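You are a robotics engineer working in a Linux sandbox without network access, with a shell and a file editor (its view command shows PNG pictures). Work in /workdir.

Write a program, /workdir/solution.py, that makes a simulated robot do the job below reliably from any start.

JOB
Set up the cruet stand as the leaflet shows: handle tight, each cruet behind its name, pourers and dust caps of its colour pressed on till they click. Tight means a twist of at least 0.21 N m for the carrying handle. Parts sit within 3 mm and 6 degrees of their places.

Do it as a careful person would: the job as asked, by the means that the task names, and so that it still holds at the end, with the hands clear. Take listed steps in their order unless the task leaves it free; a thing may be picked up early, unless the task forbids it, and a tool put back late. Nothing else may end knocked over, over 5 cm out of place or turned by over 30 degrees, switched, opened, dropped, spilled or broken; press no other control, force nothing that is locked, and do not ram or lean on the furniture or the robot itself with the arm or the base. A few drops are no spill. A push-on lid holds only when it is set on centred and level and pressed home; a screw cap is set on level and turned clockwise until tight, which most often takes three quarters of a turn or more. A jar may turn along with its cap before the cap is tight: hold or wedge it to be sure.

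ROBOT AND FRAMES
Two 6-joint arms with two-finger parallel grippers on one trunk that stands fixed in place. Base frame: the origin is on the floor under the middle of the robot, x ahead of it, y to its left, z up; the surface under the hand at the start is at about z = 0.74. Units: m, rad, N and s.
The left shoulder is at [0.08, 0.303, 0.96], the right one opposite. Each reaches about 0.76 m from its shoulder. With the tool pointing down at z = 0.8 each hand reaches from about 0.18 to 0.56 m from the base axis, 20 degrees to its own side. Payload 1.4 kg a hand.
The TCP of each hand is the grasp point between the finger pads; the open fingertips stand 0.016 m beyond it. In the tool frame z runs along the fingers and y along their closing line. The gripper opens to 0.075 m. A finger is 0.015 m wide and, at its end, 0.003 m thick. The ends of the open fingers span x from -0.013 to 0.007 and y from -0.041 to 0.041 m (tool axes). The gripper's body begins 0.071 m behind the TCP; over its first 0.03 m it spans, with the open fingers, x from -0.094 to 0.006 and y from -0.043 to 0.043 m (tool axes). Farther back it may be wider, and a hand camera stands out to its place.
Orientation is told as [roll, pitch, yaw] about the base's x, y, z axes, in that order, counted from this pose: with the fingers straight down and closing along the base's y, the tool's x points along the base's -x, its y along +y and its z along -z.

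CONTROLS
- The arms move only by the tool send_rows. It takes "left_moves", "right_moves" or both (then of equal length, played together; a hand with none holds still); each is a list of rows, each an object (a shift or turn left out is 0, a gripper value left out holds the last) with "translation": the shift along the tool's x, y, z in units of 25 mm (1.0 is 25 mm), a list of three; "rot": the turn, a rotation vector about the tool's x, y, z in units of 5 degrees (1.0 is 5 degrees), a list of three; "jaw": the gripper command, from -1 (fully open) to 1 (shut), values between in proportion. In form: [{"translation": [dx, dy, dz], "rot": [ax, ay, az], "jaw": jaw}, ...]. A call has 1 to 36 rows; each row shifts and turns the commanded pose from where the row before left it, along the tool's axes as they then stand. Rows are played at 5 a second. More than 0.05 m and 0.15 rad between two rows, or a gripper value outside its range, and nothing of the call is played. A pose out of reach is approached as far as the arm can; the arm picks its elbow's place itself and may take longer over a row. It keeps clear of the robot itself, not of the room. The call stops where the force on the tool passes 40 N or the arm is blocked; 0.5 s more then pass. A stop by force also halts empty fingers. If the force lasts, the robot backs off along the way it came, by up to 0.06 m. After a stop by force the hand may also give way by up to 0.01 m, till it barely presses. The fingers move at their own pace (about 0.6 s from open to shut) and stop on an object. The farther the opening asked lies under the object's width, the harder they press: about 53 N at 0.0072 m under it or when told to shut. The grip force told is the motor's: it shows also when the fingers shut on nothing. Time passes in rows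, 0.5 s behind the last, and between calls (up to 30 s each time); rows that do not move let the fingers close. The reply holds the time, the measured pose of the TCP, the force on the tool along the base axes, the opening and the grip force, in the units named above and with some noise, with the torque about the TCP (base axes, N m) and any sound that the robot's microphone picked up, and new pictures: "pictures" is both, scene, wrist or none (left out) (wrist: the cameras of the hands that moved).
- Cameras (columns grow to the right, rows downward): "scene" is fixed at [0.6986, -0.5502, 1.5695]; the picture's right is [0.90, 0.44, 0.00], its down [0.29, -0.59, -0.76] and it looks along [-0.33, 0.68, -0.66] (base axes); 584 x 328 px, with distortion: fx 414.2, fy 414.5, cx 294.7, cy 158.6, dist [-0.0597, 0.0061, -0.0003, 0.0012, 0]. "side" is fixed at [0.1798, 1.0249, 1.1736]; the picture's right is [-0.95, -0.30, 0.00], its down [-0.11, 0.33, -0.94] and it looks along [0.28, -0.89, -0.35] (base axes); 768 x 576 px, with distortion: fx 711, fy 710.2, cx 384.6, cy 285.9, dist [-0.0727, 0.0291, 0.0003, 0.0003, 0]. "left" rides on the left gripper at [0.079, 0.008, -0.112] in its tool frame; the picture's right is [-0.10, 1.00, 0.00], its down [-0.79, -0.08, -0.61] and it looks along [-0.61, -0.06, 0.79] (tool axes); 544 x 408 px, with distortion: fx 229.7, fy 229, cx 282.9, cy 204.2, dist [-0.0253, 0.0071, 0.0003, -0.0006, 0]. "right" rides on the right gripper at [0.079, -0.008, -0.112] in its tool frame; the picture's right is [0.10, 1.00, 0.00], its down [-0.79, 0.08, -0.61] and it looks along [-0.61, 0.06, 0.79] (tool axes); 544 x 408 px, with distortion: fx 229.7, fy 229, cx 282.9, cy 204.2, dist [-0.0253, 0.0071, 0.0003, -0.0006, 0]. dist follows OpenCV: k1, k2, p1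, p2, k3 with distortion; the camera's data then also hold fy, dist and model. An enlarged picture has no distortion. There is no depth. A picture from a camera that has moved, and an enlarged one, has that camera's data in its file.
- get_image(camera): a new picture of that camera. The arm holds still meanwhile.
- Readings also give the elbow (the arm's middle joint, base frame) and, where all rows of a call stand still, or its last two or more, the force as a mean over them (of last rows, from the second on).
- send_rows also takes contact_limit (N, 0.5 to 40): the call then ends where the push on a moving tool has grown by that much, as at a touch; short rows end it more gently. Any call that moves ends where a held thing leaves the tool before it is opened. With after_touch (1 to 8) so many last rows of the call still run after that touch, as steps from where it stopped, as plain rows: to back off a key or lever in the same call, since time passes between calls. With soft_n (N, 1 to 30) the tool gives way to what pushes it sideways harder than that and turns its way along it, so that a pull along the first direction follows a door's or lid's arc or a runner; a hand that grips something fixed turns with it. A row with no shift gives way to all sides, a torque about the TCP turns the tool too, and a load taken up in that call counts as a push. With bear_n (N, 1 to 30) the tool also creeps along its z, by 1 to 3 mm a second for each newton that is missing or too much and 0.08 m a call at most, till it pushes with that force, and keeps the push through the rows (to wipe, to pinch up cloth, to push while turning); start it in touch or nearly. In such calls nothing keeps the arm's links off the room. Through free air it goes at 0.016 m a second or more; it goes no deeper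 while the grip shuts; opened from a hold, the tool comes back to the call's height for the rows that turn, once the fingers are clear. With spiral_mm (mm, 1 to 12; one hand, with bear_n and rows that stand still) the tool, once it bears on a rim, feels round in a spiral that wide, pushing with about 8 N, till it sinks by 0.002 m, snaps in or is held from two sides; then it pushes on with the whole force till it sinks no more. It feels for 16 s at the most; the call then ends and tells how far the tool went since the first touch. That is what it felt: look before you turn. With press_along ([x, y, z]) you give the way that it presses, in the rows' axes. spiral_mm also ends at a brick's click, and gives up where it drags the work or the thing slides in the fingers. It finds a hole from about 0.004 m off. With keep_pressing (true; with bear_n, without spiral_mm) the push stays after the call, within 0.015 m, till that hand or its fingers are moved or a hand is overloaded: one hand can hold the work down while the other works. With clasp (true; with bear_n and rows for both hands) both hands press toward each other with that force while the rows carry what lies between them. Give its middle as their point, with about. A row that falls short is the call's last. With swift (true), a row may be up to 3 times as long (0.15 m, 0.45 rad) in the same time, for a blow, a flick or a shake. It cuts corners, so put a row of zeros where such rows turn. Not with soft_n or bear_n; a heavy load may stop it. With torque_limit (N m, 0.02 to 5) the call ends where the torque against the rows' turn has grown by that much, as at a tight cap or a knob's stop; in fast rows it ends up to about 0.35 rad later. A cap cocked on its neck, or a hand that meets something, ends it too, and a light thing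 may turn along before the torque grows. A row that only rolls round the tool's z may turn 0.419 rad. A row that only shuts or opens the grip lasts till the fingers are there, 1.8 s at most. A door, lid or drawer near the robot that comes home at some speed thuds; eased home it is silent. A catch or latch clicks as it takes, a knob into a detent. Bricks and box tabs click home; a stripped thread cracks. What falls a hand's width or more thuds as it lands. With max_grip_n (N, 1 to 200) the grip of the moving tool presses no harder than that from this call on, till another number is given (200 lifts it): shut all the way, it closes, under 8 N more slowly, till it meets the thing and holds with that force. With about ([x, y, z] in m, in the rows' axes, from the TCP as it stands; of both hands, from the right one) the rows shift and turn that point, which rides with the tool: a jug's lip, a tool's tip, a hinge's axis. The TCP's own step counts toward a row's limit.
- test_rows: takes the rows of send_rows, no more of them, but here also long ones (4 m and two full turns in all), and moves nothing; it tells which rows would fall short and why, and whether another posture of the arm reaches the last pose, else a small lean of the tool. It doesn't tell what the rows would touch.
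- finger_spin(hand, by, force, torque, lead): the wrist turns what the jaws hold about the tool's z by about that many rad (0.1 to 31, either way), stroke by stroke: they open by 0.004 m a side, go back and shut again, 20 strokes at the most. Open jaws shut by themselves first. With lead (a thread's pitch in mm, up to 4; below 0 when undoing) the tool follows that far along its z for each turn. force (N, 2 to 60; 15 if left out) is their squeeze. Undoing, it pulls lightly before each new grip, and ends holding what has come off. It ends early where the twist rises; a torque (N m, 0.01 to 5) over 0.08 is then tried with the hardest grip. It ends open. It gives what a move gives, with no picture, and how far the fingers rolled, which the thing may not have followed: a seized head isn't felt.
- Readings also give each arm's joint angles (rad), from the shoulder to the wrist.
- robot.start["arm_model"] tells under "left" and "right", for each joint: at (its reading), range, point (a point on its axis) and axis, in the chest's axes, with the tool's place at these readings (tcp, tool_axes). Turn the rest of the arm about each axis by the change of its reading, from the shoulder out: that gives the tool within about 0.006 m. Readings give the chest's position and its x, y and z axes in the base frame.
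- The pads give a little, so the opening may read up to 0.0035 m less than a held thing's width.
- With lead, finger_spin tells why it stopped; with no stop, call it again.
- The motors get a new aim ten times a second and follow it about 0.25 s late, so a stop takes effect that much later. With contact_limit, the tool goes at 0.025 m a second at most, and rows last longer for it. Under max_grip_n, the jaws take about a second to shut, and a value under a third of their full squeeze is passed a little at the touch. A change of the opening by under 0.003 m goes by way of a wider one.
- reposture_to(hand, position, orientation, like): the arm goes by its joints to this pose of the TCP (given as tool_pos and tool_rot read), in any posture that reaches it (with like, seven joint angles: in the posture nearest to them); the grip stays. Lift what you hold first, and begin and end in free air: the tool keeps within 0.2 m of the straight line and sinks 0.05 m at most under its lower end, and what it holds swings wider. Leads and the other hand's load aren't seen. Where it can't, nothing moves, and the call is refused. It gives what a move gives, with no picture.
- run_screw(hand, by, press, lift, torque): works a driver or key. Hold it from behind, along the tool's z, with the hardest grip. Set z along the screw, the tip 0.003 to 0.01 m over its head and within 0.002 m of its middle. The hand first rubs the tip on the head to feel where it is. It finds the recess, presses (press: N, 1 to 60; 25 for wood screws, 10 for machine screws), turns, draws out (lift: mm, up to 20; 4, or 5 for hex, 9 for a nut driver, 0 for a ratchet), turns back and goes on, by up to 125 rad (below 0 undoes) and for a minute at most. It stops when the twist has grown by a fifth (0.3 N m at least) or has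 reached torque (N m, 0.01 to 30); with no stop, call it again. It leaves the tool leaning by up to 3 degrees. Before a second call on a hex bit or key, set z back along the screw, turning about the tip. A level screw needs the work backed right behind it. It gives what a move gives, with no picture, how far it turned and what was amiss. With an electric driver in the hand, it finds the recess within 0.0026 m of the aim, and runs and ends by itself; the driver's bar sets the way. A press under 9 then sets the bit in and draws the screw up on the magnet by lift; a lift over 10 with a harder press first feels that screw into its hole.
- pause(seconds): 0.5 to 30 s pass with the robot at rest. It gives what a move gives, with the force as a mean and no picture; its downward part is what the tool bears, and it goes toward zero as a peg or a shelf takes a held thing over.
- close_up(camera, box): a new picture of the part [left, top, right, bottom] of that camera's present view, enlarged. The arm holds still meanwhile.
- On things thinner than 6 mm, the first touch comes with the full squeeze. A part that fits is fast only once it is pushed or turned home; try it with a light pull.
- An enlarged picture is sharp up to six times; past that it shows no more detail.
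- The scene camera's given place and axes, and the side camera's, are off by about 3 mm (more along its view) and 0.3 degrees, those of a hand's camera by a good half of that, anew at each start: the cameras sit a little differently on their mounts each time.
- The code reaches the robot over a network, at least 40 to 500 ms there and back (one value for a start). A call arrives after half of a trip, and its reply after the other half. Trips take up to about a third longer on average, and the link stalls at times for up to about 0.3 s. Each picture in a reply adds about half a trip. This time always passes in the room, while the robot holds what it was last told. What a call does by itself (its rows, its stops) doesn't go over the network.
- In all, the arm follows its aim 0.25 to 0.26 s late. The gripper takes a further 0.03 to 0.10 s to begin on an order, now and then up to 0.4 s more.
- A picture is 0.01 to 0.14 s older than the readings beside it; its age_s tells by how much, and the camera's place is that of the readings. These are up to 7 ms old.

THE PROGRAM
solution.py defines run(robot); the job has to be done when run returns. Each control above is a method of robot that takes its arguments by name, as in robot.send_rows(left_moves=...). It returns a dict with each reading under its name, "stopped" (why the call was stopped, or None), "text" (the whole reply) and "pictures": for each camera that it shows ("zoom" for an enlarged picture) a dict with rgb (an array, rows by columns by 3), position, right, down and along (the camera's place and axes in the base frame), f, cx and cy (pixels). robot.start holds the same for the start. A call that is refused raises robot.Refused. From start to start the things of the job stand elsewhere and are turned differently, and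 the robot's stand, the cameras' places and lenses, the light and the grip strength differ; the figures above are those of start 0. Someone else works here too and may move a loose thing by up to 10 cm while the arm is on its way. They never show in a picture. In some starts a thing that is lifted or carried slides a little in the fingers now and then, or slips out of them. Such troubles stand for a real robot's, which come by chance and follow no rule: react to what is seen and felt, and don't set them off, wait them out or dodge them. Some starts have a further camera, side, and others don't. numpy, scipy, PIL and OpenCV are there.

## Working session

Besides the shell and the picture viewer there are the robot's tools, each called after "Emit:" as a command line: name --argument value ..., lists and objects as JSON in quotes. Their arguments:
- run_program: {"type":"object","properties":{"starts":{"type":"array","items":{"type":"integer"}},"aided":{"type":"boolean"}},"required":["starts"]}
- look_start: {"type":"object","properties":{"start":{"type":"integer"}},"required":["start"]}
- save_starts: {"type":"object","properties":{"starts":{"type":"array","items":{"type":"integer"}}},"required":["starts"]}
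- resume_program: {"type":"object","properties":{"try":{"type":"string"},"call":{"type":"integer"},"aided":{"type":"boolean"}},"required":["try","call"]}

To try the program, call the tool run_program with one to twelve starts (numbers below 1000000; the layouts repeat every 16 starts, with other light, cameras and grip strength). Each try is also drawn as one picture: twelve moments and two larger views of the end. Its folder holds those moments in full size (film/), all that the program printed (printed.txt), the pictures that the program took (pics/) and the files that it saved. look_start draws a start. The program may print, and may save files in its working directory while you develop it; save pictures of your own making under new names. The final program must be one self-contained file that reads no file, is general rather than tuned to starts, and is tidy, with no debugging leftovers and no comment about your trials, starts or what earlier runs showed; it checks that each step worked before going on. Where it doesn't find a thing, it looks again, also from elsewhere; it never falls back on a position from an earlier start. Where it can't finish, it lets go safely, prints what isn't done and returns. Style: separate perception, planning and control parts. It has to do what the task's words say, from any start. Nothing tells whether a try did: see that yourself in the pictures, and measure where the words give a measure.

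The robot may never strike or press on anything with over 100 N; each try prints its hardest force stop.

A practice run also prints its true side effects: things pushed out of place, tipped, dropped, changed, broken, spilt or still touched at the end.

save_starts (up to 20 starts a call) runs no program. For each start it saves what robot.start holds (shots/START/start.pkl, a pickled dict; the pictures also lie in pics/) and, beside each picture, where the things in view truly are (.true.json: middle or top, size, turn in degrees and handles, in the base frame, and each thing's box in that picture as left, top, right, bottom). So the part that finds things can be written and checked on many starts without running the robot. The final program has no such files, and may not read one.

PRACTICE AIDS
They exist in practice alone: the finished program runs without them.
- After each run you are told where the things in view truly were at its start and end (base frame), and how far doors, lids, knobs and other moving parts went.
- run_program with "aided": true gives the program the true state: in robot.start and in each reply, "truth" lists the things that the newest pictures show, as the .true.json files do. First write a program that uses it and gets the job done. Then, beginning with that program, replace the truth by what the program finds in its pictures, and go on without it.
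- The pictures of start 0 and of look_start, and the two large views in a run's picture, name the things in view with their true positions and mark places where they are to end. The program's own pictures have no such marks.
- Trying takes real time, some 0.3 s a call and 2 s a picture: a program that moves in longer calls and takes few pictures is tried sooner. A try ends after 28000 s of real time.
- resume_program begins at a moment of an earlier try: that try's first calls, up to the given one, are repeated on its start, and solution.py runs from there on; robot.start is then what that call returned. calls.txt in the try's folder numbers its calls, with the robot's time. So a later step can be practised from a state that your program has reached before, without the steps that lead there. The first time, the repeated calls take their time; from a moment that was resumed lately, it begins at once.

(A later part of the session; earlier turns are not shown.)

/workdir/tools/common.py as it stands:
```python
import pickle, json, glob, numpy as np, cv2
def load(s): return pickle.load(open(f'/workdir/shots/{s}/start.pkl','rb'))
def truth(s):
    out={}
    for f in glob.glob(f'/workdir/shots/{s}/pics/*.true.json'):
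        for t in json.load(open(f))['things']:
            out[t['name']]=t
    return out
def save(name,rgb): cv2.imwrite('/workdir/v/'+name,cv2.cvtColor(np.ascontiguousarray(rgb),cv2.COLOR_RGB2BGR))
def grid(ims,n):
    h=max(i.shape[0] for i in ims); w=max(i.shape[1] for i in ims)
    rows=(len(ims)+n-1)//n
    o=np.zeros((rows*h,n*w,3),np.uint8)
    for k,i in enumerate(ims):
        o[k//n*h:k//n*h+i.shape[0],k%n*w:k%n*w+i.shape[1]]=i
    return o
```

View /workdir/v/scenes0.png

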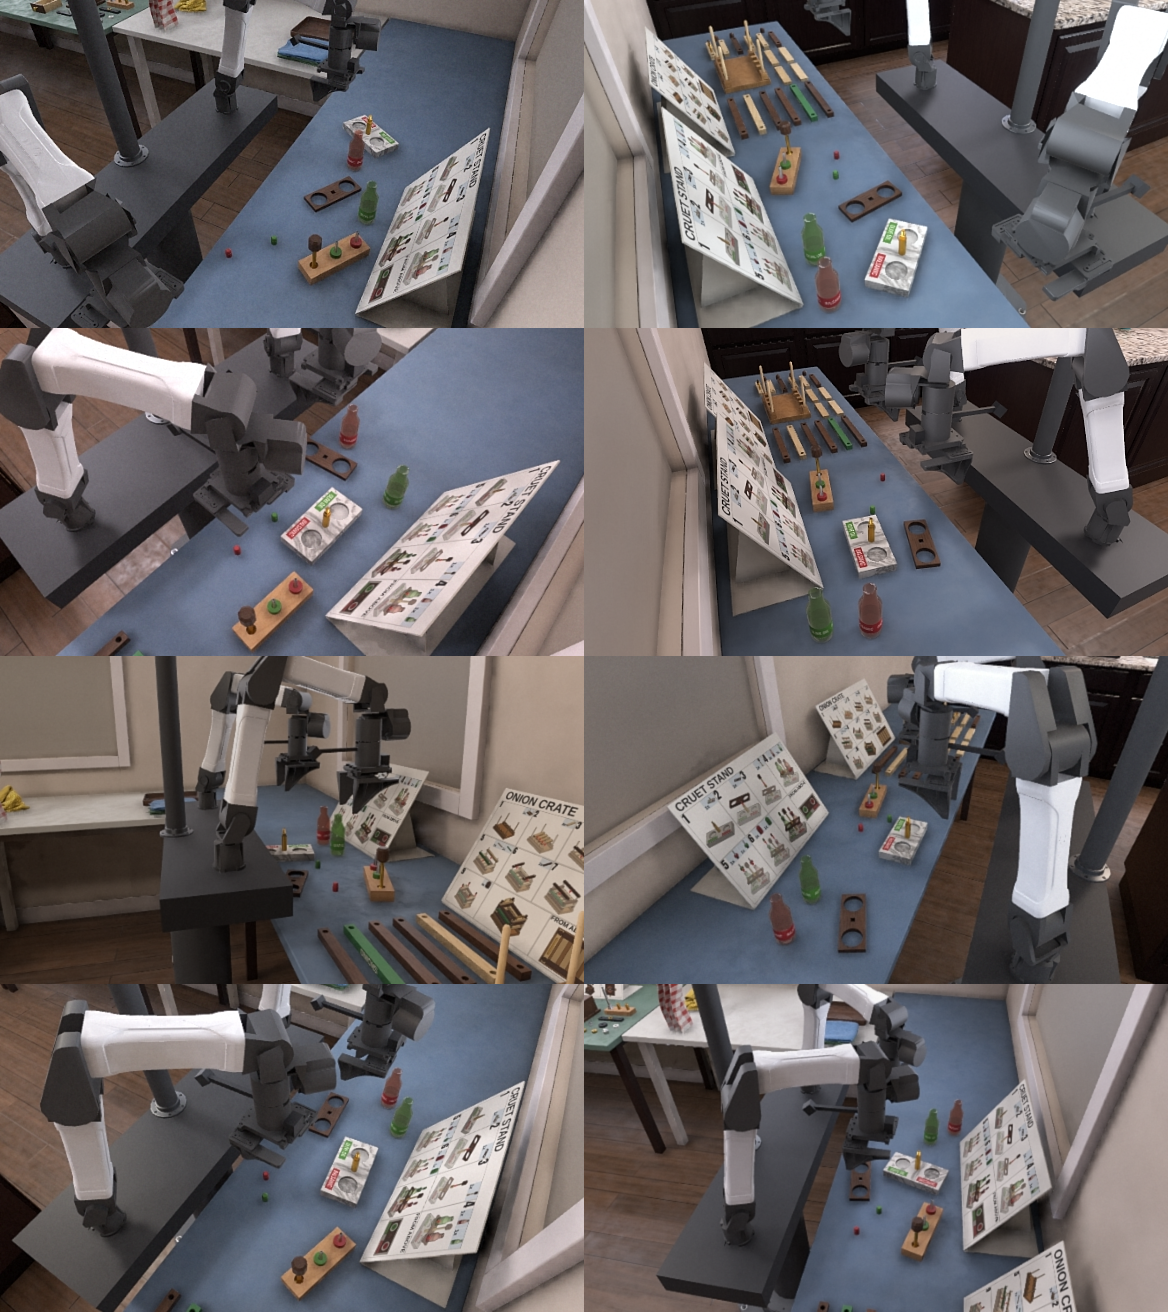

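View /workdir/v/scenes1.png

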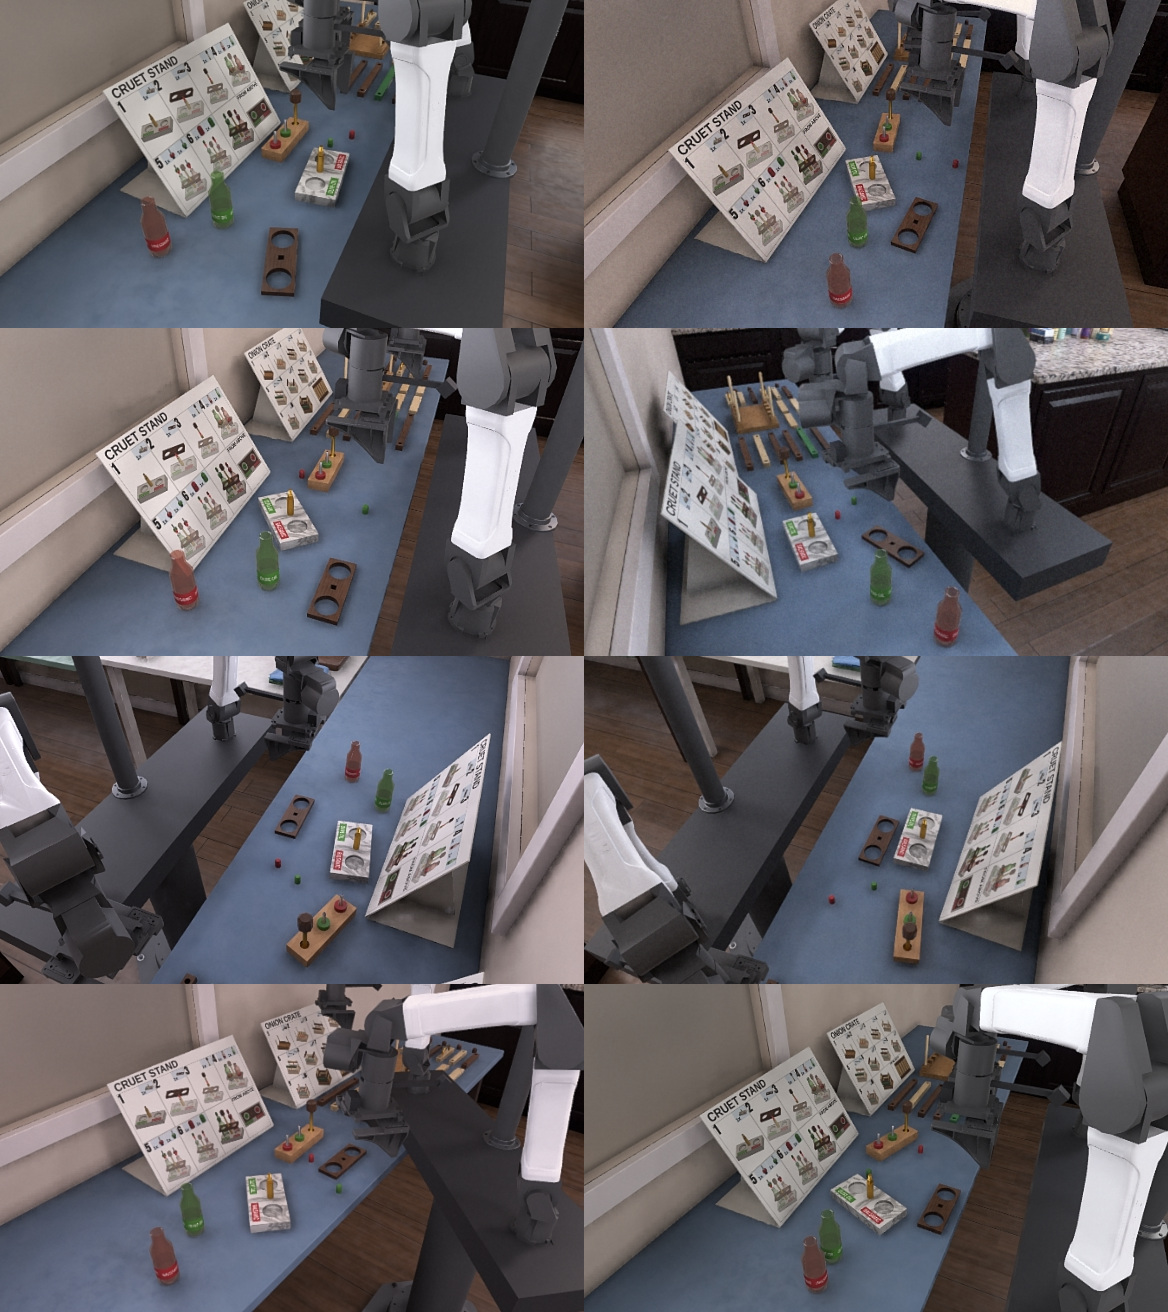

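```bash
cd /workdir && cat > tools/a.py <<'E'
from common import *
ims=[load(s)['pictures']['side']['rgb'] for s in range(16)]
ims=[cv2.resize(i,None,fx=.5,fy=.5,interpolation=cv2.INTER_AREA) for i in ims]
save('sides.png',grid(ims,4))
for s in range(16):
    st=load(s)
    print(s,{c:(p['position'].round(2).tolist(),p['f'],p['rgb'].shape) for c,p in st['pictures'].items() if c in('scene','side')}, st['pictures']['left']['f'], st['pictures']['right']['f'])
E
cd tools && python3 a.py
cat > /workdir/solution.py <<'E'
import numpy as np, pickle
def run(robot):
    print([m for m in dir(robot) if not m.startswith('_')])
    r=robot.close_up(camera='side', box=[80,110,330,390]); print(r['text']); print({k:v for k,v in r['pictures']['zoom'].items() if k!='rgb'}, r['pictures']['zoom']['rgb'].shape)
    r=robot.close_up(camera='side', box=[100,140,230,280])
    r=robot.close_up(camera='side', box=[190,130,320,270])
    r=robot.close_up(camera='side', box=[150,250,290,370])
    r=robot.close_up(camera='side', box=[180,390,370,560])
    r=robot.close_up(camera='side', box=[280,220,440,350])
    r=robot.close_up(camera='side', box=[280,290,440,430])
    r=robot.close_up(camera='side', box=[440,260,540,335])
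    r=robot.close_up(camera='left', box=[330,80,470,220]); print({k:v for k,v in r['pictures']['zoom'].items() if k!='rgb'}, r['pictures']['zoom']['rgb'].shape)
    print(r.keys()); print(robot.start.get('truth'))
E
```

```text
0 {'scene': ([0.7, -0.55, 1.57], 414.2, (328, 584, 3)), 'side': ([0.18, 1.02, 1.17], 711.0, (576, 768, 3))} 229.7 229.7
1 {'scene': ([0.69, 0.68, 1.47], 420.7, (328, 584, 3)), 'side': ([-0.52, -1.93, 1.45], 711.0, (576, 768, 3))} 229.7 229.7
2 {'scene': ([0.66, -0.32, 1.56], 411.8, (328, 584, 3)), 'side': ([0.12, 0.82, 1.09], 711.0, (576, 768, 3))} 229.7 229.7
3 {'scene': ([0.7, 0.61, 1.38], 356.9, (328, 584, 3)), 'side': ([-0.05, -1.0, 1.31], 711.0, (576, 768, 3))} 229.7 229.7
4 {'scene': ([-0.03, -1.16, 1.17], 427.8, (328, 584, 3)), 'side': ([0.48, 0.77, 1.19], 628.2, (576, 768, 3))} 229.7 229.7
5 {'scene': ([0.17, 0.69, 1.39], 354.1, (328, 584, 3)), 'side': ([0.21, -0.78, 1.1], 711.0, (576, 768, 3))} 229.7 229.7
6 {'scene': ([0.54, -0.39, 1.54], 374.8, (328, 584, 3)), 'side': ([0.12, 0.88, 1.2], 684.8, (576, 768, 3))} 229.7 229.7
7 {'scene': ([0.47, -0.83, 1.67], 427.8, (328, 584, 3)), 'side': ([0.17, 0.82, 1.13], 711.0, (576, 768, 3))} 229.7 229.7
8 {'scene': ([0.05, 0.78, 1.38], 426.0, (328, 584, 3)), 'side': ([0.54, -0.67, 1.15], 711.0, (576, 768, 3))} 229.7 229.7
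9 {'scene': ([0.22, 0.77, 1.41], 382.1, (328, 584, 3)), 'side': ([0.06, -1.03, 1.13], 711.0, (576, 768, 3))} 229.7 229.7
10 {'scene': ([0.16, 0.77, 1.38], 424.6, (328, 584, 3)), 'side': ([0.68, -0.89, 1.17], 711.0, (576, 768, 3))} 229.7 229.7
11 {'scene': ([0.61, 0.77, 1.37], 382.9, (328, 584, 3)), 'side': ([0.04, 1.22, 1.28], 711.0, (576, 768, 3))} 229.7 229.7
12 {'scene': ([0.66, -0.6, 1.55], 427.8, (328, 584, 3)), 'side': ([0.2, 0.86, 1.06], 711.0, (576, 768, 3))} 229.7 229.7
13 {'scene': ([0.58, -0.52, 1.64], 419.4, (328, 584, 3)), 'side': ([0.13, 0.85, 1.09], 688.4, (576, 768, 3))} 229.7 229.7
14 {'scene': ([0.56, 0.79, 1.42], 416.7, (328, 584, 3)), 'side': ([0.95, 1.16, 1.12], 711.0, (576, 768, 3))} 229.7 229.7
15 {'scene': ([0.21, 0.66, 1.38], 374.0, (328, 584, 3)), 'side': ([0.8, 0.74, 1.16], 711.0, (576, 768, 3))} 229.7 229.7
```

Emit:
run_program --starts '[0]' --aided true

```text
start 0: the program ran to its end; ended at 1 s after 9 calls; force stops 0; side effects: none; picture: runs/002_start0/film.png
truly, at the start (base frame, m): marble base middle [0.461, 0.498, 0.787], turned 145.0 degrees; walnut guard middle [0.45, 0.211, 0.746], turned -122.0 degrees; oil cruet middle [0.56, 0.168, 0.804], turned -105.0 degrees; vinegar cruet middle [0.463, 0.348, 0.804], turned -157.0 degrees; carrying handle middle [0.502, -0.039, 0.806], turned -124.0 degrees; green pourer middle [0.535, 0.011, 0.783], turned -124.0 degrees; green dust cap middle [0.381, -0.004, 0.751], turned -64.0 degrees; red pourer middle [0.568, 0.06, 0.783], turned -124.0 degrees; red dust cap middle [0.301, -0.086, 0.751], turned -112.0 degrees; long dark slat middle [0.325, -0.448, 0.749], turned -90.0 degrees; green name slat middle [0.38, -0.448, 0.749], turned -90.0 degrees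; long dark slat middle [0.435, -0.448, 0.749], turned -90.0 degrees; long dark slat middle [0.49, -0.448, 0.749], turned -90.0 degrees; long pale slat middle [0.545, -0.448, 0.749], turned -90.0 degrees; floor board middle [0.325, -0.673, 0.747], turned -90.0 degrees; long dark slat middle [0.6, -0.448, 0.749], turned -90.0 degrees
truly, at the end (base frame, m): marble base middle [0.461, 0.498, 0.787], turned 145.0 degrees; walnut guard middle [0.45, 0.211, 0.746], turned -122.0 degrees; oil cruet middle [0.56, 0.168, 0.804], turned -105.0 degrees; vinegar cruet middle [0.463, 0.348, 0.804], turned -157.0 degrees; carrying handle middle [0.502, -0.039, 0.806], turned -124.0 degrees; green pourer middle [0.535, 0.011, 0.783], turned -124.0 degrees; green dust cap middle [0.381, -0.004, 0.751], turned -64.0 degrees; red pourer middle [0.568, 0.06, 0.783], turned -124.0 degrees; red dust cap middle [0.301, -0.086, 0.751], turned -112.0 degrees; long dark slat middle [0.325, -0.448, 0.749], turned -90.0 degrees; green name slat middle [0.38, -0.448, 0.749], turned -90.0 degrees; long dark slat middle [0.435, -0.448, 0.749], turned -90.0 degrees; long dark slat middle [0.49, -0.448, 0.749], turned -90.0 degrees; long pale slat middle [0.545, -0.448, 0.749], turned -90.0 degrees; floor board middle [0.325, -0.673, 0.747], turned -90.0 degrees; long dark slat middle [0.6, -0.448, 0.749], turned -90.0 degrees
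0.7907]), 'f': 657.0, 'cx': -68.7, 'cy': 363.5, 'age_s': 0.117} (410, 544, 3)
dict_keys(['stopped', 'text', '2.86 times; it has an f, cx and cy of its own', 'truth', 'pictures'])
[{'name': 'marble base', 'centre': [0.461, 0.498, 0.787], 'size': [0.176, 0.09, 0.094], 'yaw': 145.0, 'tilt': 0, 'foot_top_z': [0.74, 0.834]}, {'name': 'walnut guard', 'centre': [0.45, 0.211, 0.746], 'size': [0.154, 0.058, 0.012], 'yaw': -122.0, 'tilt': 0, 'foot_top_z': [0.74, 0.752]}, {'name': 'oil cruet', 'centre': [0.56, 0.168, 0.804], 'size': [0.044, 0.044, 0.128], 'yaw': -105.0, 'tilt': 0, 'foot_top_z': [0.74, 0.868]}, {'name': 'vinegar cruet', 'centre': [0.463, 0.348, 0.804], 'size': [0.044, 0.044, 0.128], 'yaw': -157.0, 'tilt': 0, 'foot_top_z': [0.74, 0.868]}, {'name': 'carrying handle', 'centre': [0.502, -0.039, 0.806], 'size': [0.03, 0.029, 0.12], 'yaw': -124.0, 'tilt': 0, 'foot_top_z': [0.746, 0.866]}, {'name': 'green pourer', 'centre': [0.535, 0.011, 0.783], 'size': [0.028, 0.027, 0.062], 'yaw': -124.0, 'tilt': 0, 'foot_top_z': [0.752, 0.813]}, {'name': 'green dust cap', 'centre': [0.381, -0.004, 0.751], 'size': [0.015, 0.014, 0.022], 'yaw': -64.0, 'tilt': 0, 'foot_top_z': [0.74, 0.762]}, {'name': 'red pourer', 'centre': [0.568, 0.06, 0.783], 'size': [0.028, 0.027, 0.062], 'yaw': -124.0, 'tilt': 0, 'foot_top_z': [0.752, 0.813]}, {'name': 'red dust cap', 'centre': [0.301, -0.086, 0.751], 'size': [0.015, 0.014, 0.022], 'yaw': -112.0, 'tilt': 0, 'foot_top_z': [0.74, 0.762]}, {'name': 'long dark slat', 'centre': [0.325, -0.448, 0.749], 'size': [0.24, 0.022, 0.018], 'yaw': -90.0, 'tilt': 0, 'foot_top_z': [0.74, 0.758]}, {'name': 'green name slat', 'centre': [0.38, -0.448, 0.749], 'size': [0.24, 0.022, 0.018], 'yaw': -90.0, 'tilt': 0, 'foot_top_z': [0.74, 0.758]}, {'name': 'long dark slat',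 'centre': [0.435, -0.448, 0.749], 'size': [0.24, 0.022, 0.018], 'yaw': -90.0, 'tilt': 0, 'foot_top_z': [0.74, 0.758]}, {'name': 'long dark slat', 'centre': [0.49, -0.448, 0.749], 'size': [0.24, 0.022, 0.018], 'yaw': -90.0, 'tilt': 0, 'foot_top_z': [0.74, 0.758]}, {'name': 'long pale slat', 'centre': [0.545, -0.448, 0.749], 'size': [0.24, 0.022, 0.018], 'yaw': -90.0, 'tilt': 0, 'foot_top_z': [0.74, 0.758]}, {'name': 'floor board', 'centre': [0.325, -0.673, 0.747], 'size': [0.141, 0.028, 0.014], 'yaw': -90.0, 'tilt': 0, 'foot_top_z': [0.74, 0.753]}, {'name': 'long dark slat', 'centre': [0.6, -0.448, 0.749], 'size': [0.24, 0.022, 0.018], 'yaw': -90.0, 'tilt': 0, 'foot_top_z': [0.74, 0.758]}]
```

View /workdir/v/sides.png

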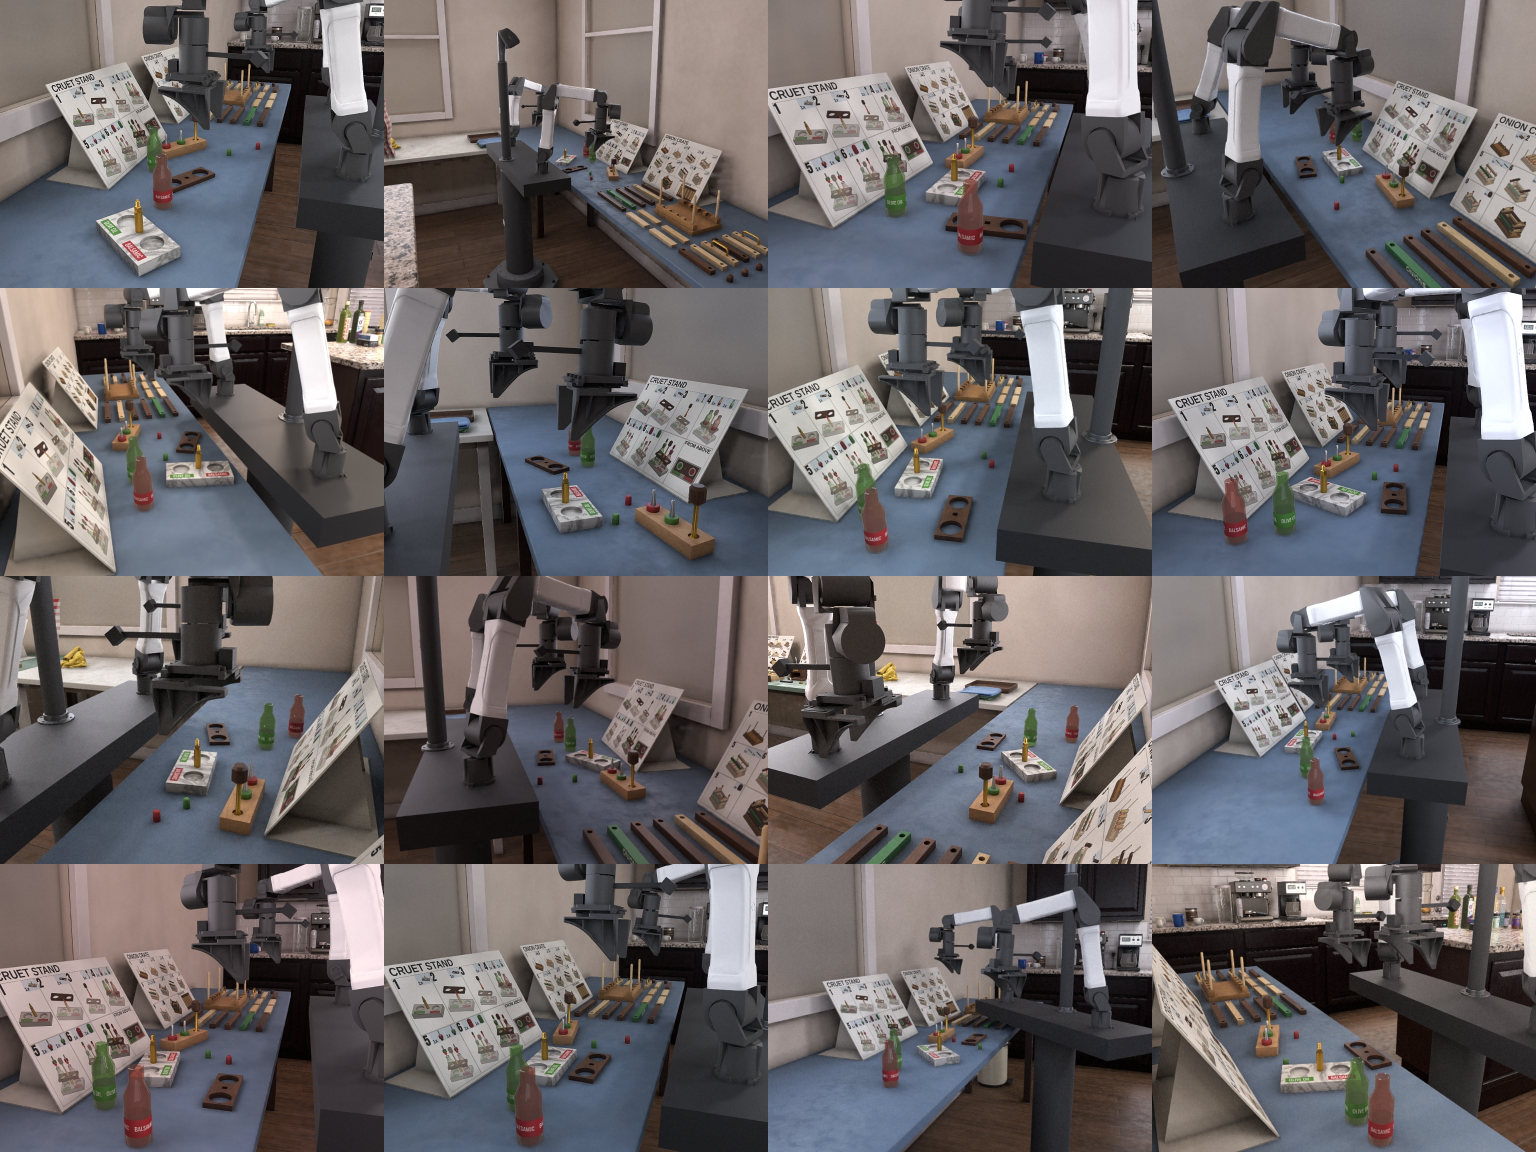

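```bash
cd /workdir && ls -R runs/002_start0 && cat runs/002_start0/printed.txt | cut -c1-700 && cat runs/002_start0/calls.txt
```

```text
runs/002_start0:
calls.txt
film
film.png
pics
printed.txt
solution.py

runs/002_start0/film:
00_0s.png
01_0s.png
02_0s.png
03_0s.png
04_0s.png
05_0s.png
06_1s.png
07_1s.png
08_1s.png
09_1s.png
10_1s.png
11_1s.png

runs/002_start0/pics:
000_left.json
000_left.png
000_right.json
000_right.png
000_scene.json
000_scene.png
000_side.json
000_side.png
001_zoom.json
001_zoom.png
002_zoom.json
002_zoom.png
003_zoom.json
003_zoom.png
004_zoom.json
004_zoom.png
005_zoom.json
005_zoom.png
006_zoom.json
006_zoom.png
007_zoom.json
007_zoom.png
008_zoom.json
008_zoom.png
009_zoom.json
009_zoom.png
['Refused', 'start']
2.02 times; it has an f, cx and cy of its own
{'position': array([0.1798, 1.0249, 1.1736]), 'right': array([-0.9535, -0.3014,  0.    ]), 'down': array([-0.1055,  0.3338, -0.9367]), 'along': array([ 0.2823, -0.8932, -0.3501]), 'f': 1437.8, 'cx': 752.5, 'cy': 362.3, 'age_s': 0.123} (576, 768, 3)
{'position': array([0.2665, 0.3624, 1.0836]), 'right': array([0.1066, 0.9943, 0.0093]), 'down': array([ 0.7856, -0.0899,  0.6121]), 'along': array([ 0.6095, -0.0579, -0.7907]), 'f': 657.0, 'cx': -68.7, 'cy': 363.5, 'age_s': 0.117} (410, 544, 3)
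dict_keys(['stopped', 'text', '2.86 times; it has an f, cx and cy of its own', 'truth', 'pictures'])
[{'name': 'marble base', 'centre': [0.461, 0.498, 0.787], 'size': [0.176, 0.09, 0.094], 'yaw': 145.0, 'tilt': 0, 'foot_top_z': [0.74, 0.834]}, {'name': 'walnut guard', 'centre': [0.45, 0.211, 0.746], 'size': [0.154, 0.058, 0.012], 'yaw': -122.0, 'tilt': 0, 'foot_top_z': [0.74, 0.752]}, {'name': 'oil cruet', 'centre': [0.56, 0.168, 0.804], 'size': [0.044, 0.044, 0.128], 'yaw': -105.0, 'tilt': 0, 'foot_top_z': [0.74, 0.868]}, {'name': 'vinegar cruet', 'centre': [0.463, 0.348, 0.804], 'size': [0.044, 0.044, 0.128], 'yaw': -157.0, 'tilt': 0, 'foot_top_z': [0.74, 0.868]}, {'name': 'carrying handle', 'centre': [0.502, -0.039, 0.806], 'size': [0.03, 0.029, 0.12], 'yaw': -124.0, 'tilt': 0, 'foot_top
1 0.1 s close_up
2 0.2 s close_up
3 0.4 s close_up
4 0.6 s close_up
5 0.7 s close_up
6 0.8 s close_up
7 1.0 s close_up
8 1.1 s close_up
9 1.3 s close_up
```

```bash
cd /workdir && python3 -c "
import sys; sys.path.insert(0,'tools')
from common import *
R=lambda k: cv2.imread(f'runs/002_start0/pics/00{k}_zoom.png')[:,:,::-1]
save('z1.png',grid([R(k) for k in (1,2,3,4)],2)); save('z2.png',grid([R(k) for k in (5,6,7,8)],2))"
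```

```text
(no output)
```

View /workdir/v/z1.png

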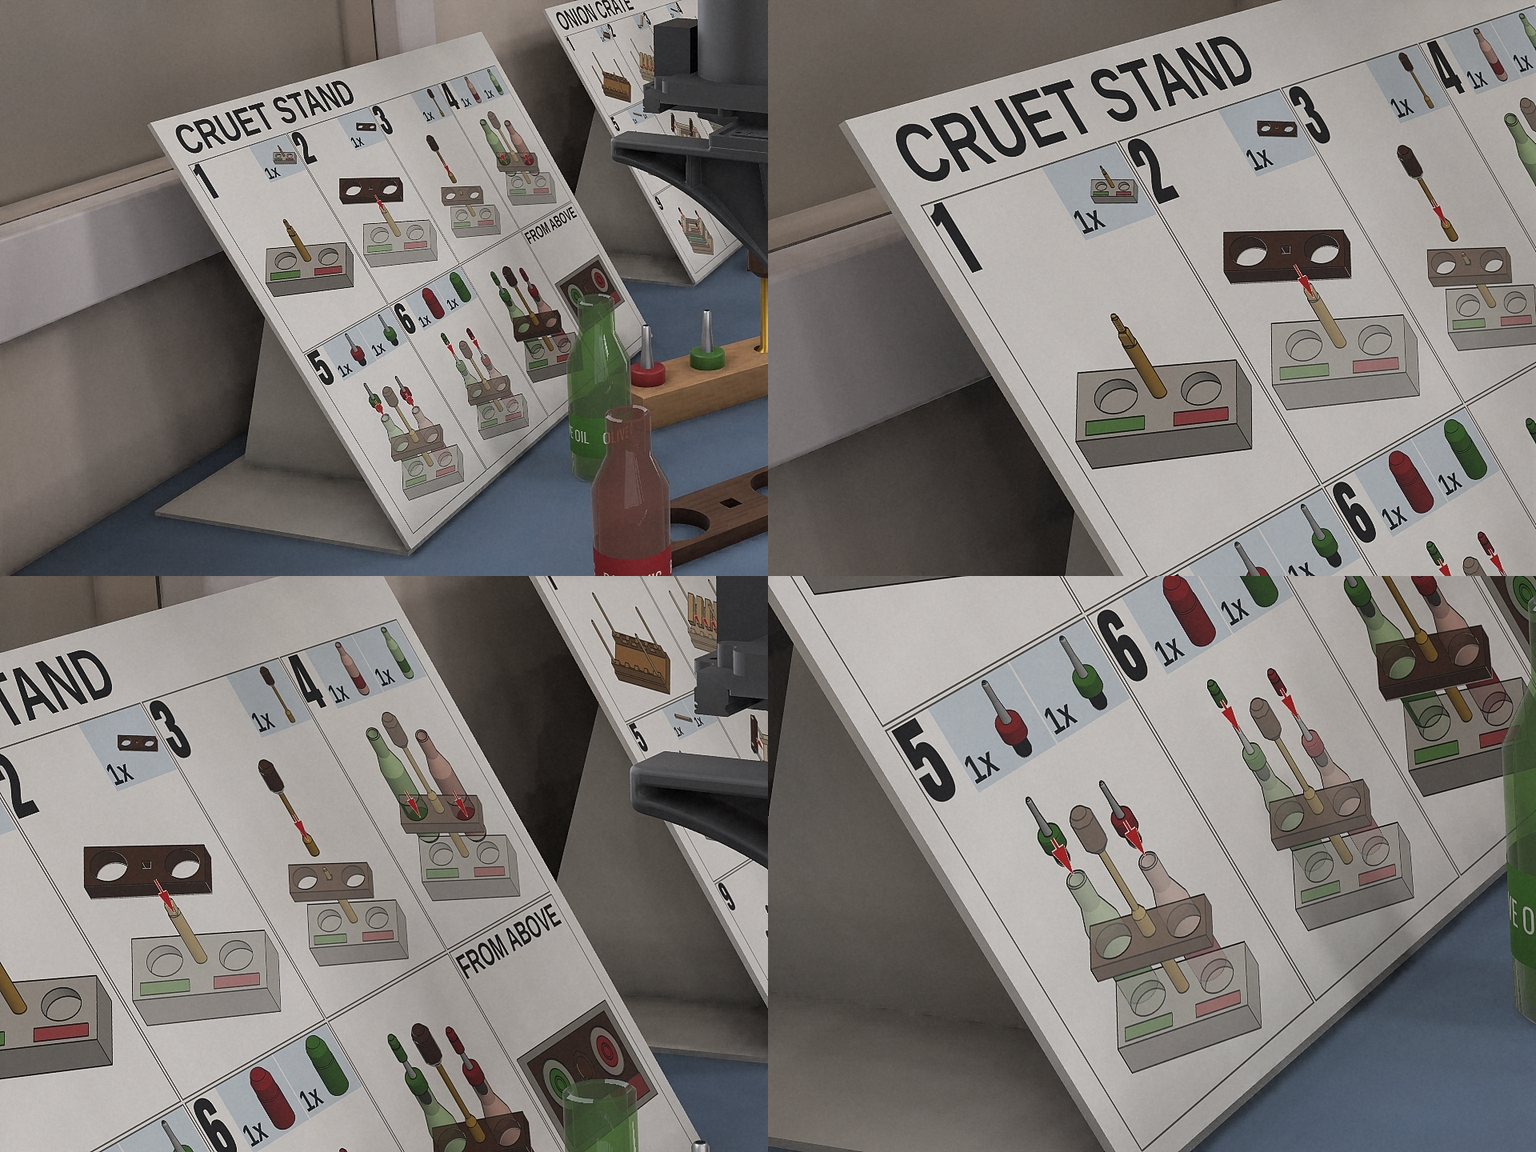

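View /workdir/v/z2.png

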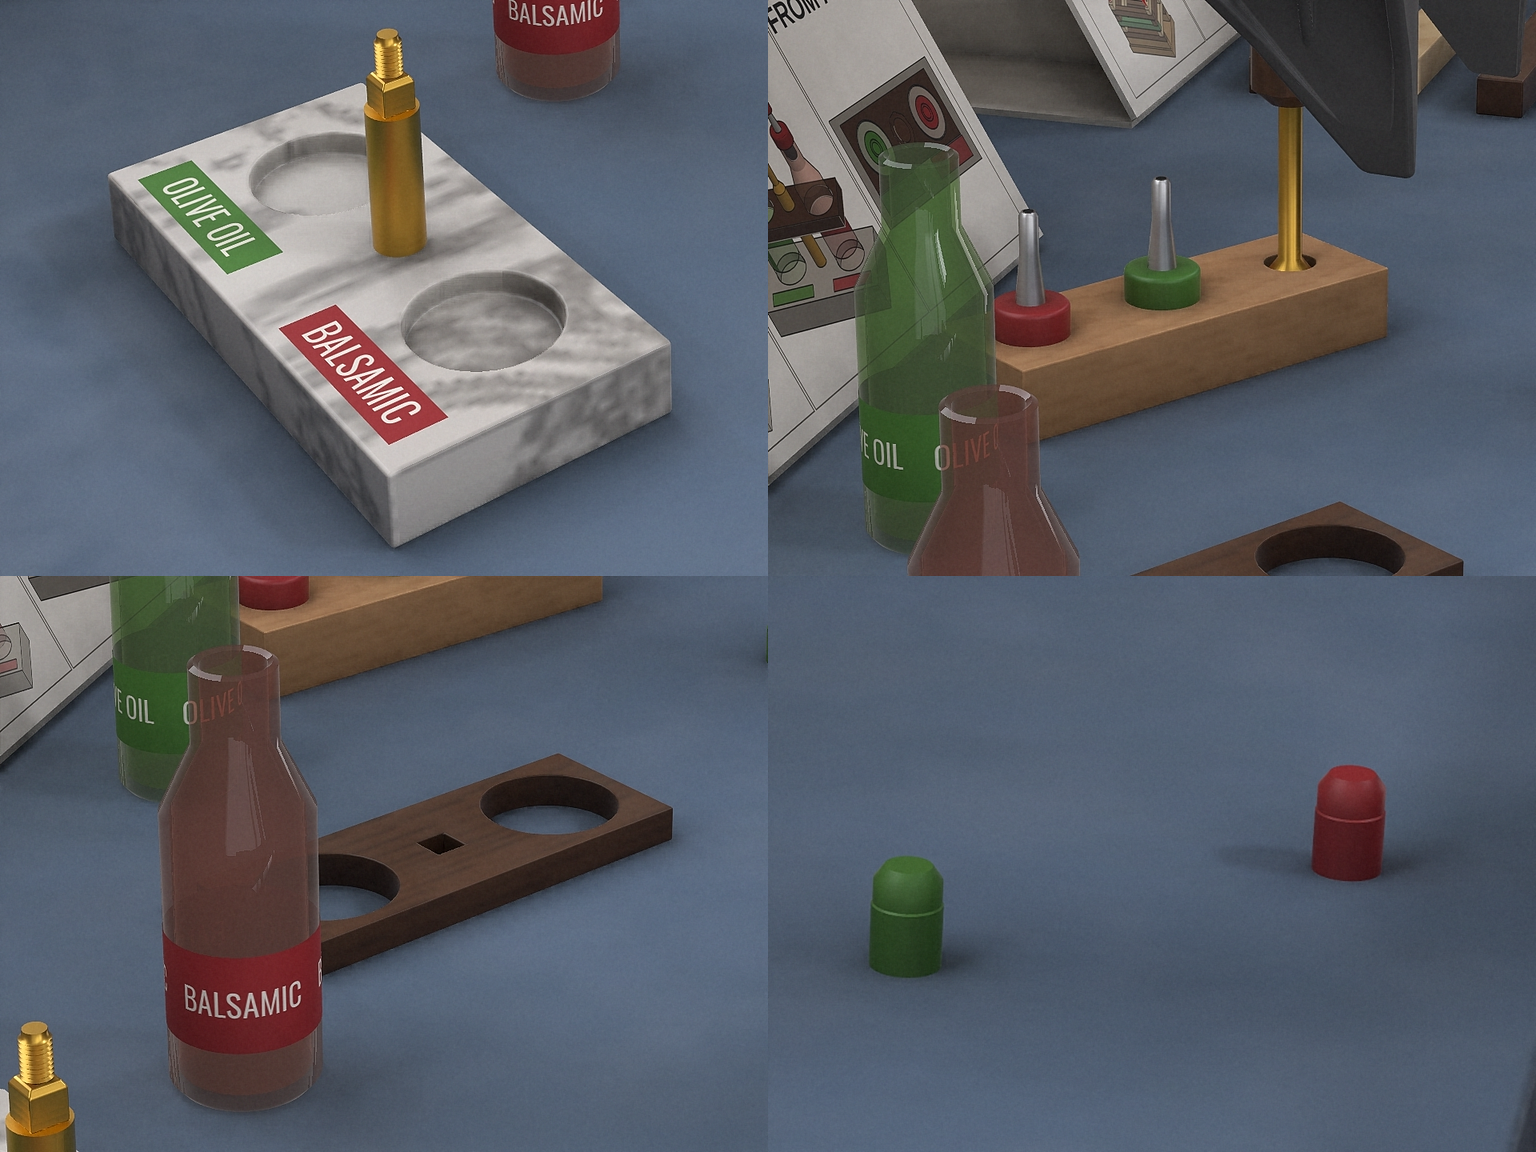

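```bash
cd /workdir
cat > solution.py <<'E'
import numpy as np, pickle, time
from scipy.spatial.transform import Rotation as Ro
R0=np.diag([-1.,1,-1])
def pose(r,h): return np.array(r[h+'_tool_pos']), Ro.from_euler('xyz',r[h+'_tool_rot']).as_matrix()@R0
def run(robot):
    np.set_printoptions(precision=1,suppress=True,linewidth=200)
    p0,Rr=pose(robot.start,'left')
    cmd=np.zeros(3)
    def go(d,n=1,z=0,**k):
        nonlocal cmd
        d=np.array(d,float)/1000
        t=time.time()
        r=robot.send_rows(left_moves=[{'translation':list(Rr.T@d/n/0.025)}]*n+[{}]*z,**k)
        cmd+=d
        p,R=pose(r,'left')
        print('cmd',cmd*1000,'got',(p-p0)*1000,'rot',np.degrees(Ro.from_matrix(R@Rr.T).as_rotvec()),'F',r['left_force'],r['time_s'],r['stopped'],round(time.time()-t,2))
        return r
    r=go([0,0,0]); print(r['text']); 
    go([0,0,0]); go([0,0,0])
    go([0,0,40],2); go([0,0,0]); go([0,0,0])
    go([0,0,-40],2); go([0,0,0])
    for ax in range(3):
        e=np.eye(3)[ax]
        for i in range(8): go(e*1)
        for i in range(10): go(-e*1)
        go(e*2)
    go([50,0,0],2); go([0,0,0]); go([0,-100,0],4); r=go([0,0,0],1,3)
    print(r['text'])
    r=robot.test_rows(left_moves=[{'translation':[-10,0,0]}]); print(r)
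    r=robot.get_image(camera='left'); print({k:v for k,v in r.items() if k not in('pictures','truth')})
    t=time.time(); x=np.random.rand(1000,1000); x@x; print('matmul',time.time()-t)
    import os; print(os.cpu_count(), os.getcwd())
E
```

```text
(no output)
```

Emit:
run_program --starts '[2]'

```text
start 2: the program ran to its end; ended at 59 s after 71 calls; force stops 0; side effects: none; picture: runs/003_start2/film.png
truly, at the start (base frame, m): marble base middle [0.4, 0.064, 0.787], turned -90.0 degrees; walnut guard middle [0.28, 0.22, 0.746], turned -173.0 degrees; oil cruet middle [0.478, 0.227, 0.804], turned -35.0 degrees; vinegar cruet middle [0.288, 0.3, 0.804], turned 173.0 degrees; carrying handle middle [0.451, -0.207, 0.806], turned -93.0 degrees; green pourer middle [0.455, -0.147, 0.783], turned -93.0 degrees; green dust cap middle [0.306, 0.008, 0.751], turned -60.0 degrees; red pourer middle [0.458, -0.089, 0.783], turned -93.0 degrees; red dust cap middle [0.303, -0.106, 0.751], turned -87.0 degrees; peg block middle [0.454, -0.149, 0.754], turned -93.0 degrees; leaflet middle [0.642, 0.117, 0.873], turned -93.0 degrees
truly, at the end (base frame, m): marble base middle [0.4, 0.064, 0.787], turned -90.0 degrees; walnut guard middle [0.28, 0.22, 0.746], turned -173.0 degrees; oil cruet middle [0.478, 0.227, 0.804], turned -35.0 degrees; vinegar cruet middle [0.288, 0.3, 0.804], turned 173.0 degrees; carrying handle middle [0.451, -0.207, 0.806], turned -93.0 degrees; green pourer middle [0.455, -0.147, 0.783], turned -93.0 degrees; green dust cap middle [0.306, 0.008, 0.751], turned -60.0 degrees; red pourer middle [0.458, -0.089, 0.783], turned -93.0 degrees; red dust cap middle [0.303, -0.106, 0.751], turned -87.0 degrees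; peg block middle [0.454, -0.149, 0.754], turned -93.0 degrees; leaflet middle [0.642, 0.117, 0.873], turned -93.0 degrees
0] 47.6 None 0.73
cmd [0. 0. 4.] got [  0.1   0.3 -34.7] rot [-0.1 -0.3 -0.1] F [1.3, 0.0, 0.9] 48.4 None 0.76
cmd [0. 0. 3.] got [  0.1   0.3 -34.7] rot [-0.1 -0.2 -0.1] F [1.7, 0.3, 1.2] 49.2 None 0.73
cmd [0. 0. 2.] got [ -0.1   0.5 -36.2] rot [-0.1 -0.1  0. ] F [1.0, -0.4, 0.5] 50.1 None 0.74
cmd [0. 0. 1.] got [  0.7   1.2 -36.8] rot [-0.1 -0.2  0.1] F [2.1, -2.4, 2.0] 50.9 None 0.7
cmd [0. 0. 0.] got [  0.6   0.7 -38.2] rot [-0.1 -0.2  0.1] F [-0.1, -0.1, 1.5] 51.7 None 1.37
cmd [ 0.  0. -1.] got [ -0.4   0.9 -40.3] rot [0. 0. 0.] F [2.0, -0.4, 1.0] 52.5 None 0.72
cmd [ 0.  0. -2.] got [  0.1   0.7 -40.9] rot [-0.1 -0.1  0. ] F [1.2, -0.9, 0.4] 53.4 None 0.72
cmd [0. 0. 0.] got [ -0.5   1.  -40.7] rot [0. 0. 0.] F [-0.4, 0.2, -1.4] 54.2 None 0.72
cmd [50.  0.  0.] got [ 47.   -0.3 -40.7] rot [-0.1 -0.1  0.1] F [-3.5, 1.5, -2.1] 55.2 None 0.93
cmd [50.  0.  0.] got [ 47.2  -0.3 -40.8] rot [-0.1 -0.2  0.1] F [-2.4, 0.6, -0.5] 56.1 None 0.72
cmd [  50. -100.    0.] got [ 49.6 -95.8 -40.9] rot [-0.1 -0.2 -0.1] F [-3.8, 3.3, -1.6] 57.5 None 1.81
cmd [  50. -100.    0.] got [ 49.6 -96.  -40.8] rot [-0.2 -0.2 -0.1] F [-3.5, 2.7, -1.4] 58.9 None 1.17
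time_s: 58.9
left_tool_pos: [0.3435, 0.0598, 0.9879]
left_tool_rot: [-0.002, 0.007, -0.002]
left_force: [-3.5, 2.7, -1.4]
left_mean force: [-2.89, 1.95, -1.69]
left_moment: [-0.03, -0.04, -0.03]
left_gripper_width: 0.075
left_finger_force: 0.0
left_joint angles: [0.632, 0.553, 0.0, 1.086, 1.508, 1.566, 0.63]
left_elbow: [0.188, 0.2062, 1.185]
right_tool_pos: [0.3179, -0.099, 0.9711]
right_tool_rot: [0.007, 0.0, 0.004]
right_force: [-0.8, -1.0, 0.1]
right_mean force: [-0.07, 0.21, -0.07]
right_moment: [0.03, -0.02, 0.0]
right_gripper_width: 0.075
right_finger_force: 0.0
right_joint angles: [0.585, 0.346, 0.0, 1.454, 1.339, 1.564, 0.581]
right_elbow: [0.151, -0.2391, 1.2081]
left joints allow a turn about the tool's z of: [0.349, -1.396]
chest position: [0.0002, 0.0001, 0.9599]
chest axes: [[1.0, 0.0, 0.0], [0.0, 1.0, 0.0], [0.0, 0.0, 1.0]]
{'stopped': None, 'text': 'left hand would fall short: row 1 (row 1: joint 4 at its end (1 is at the shoulder); short by 0.236 m and 0.0 rad; no clear posture reaches the last pose from here)', 'left hand would fall short': 'row 1 (row 1: joint 4 at its end (1 is at the shoulder); short by 0.236 m and 0.0 rad; no clear posture reaches the last pose from here)', 'pictures': {}}
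{'stopped': None, 'text': 'taken', 'taken': ''}
matmul 0.03684186935424805
2 /workdir/runs/003_start2
```

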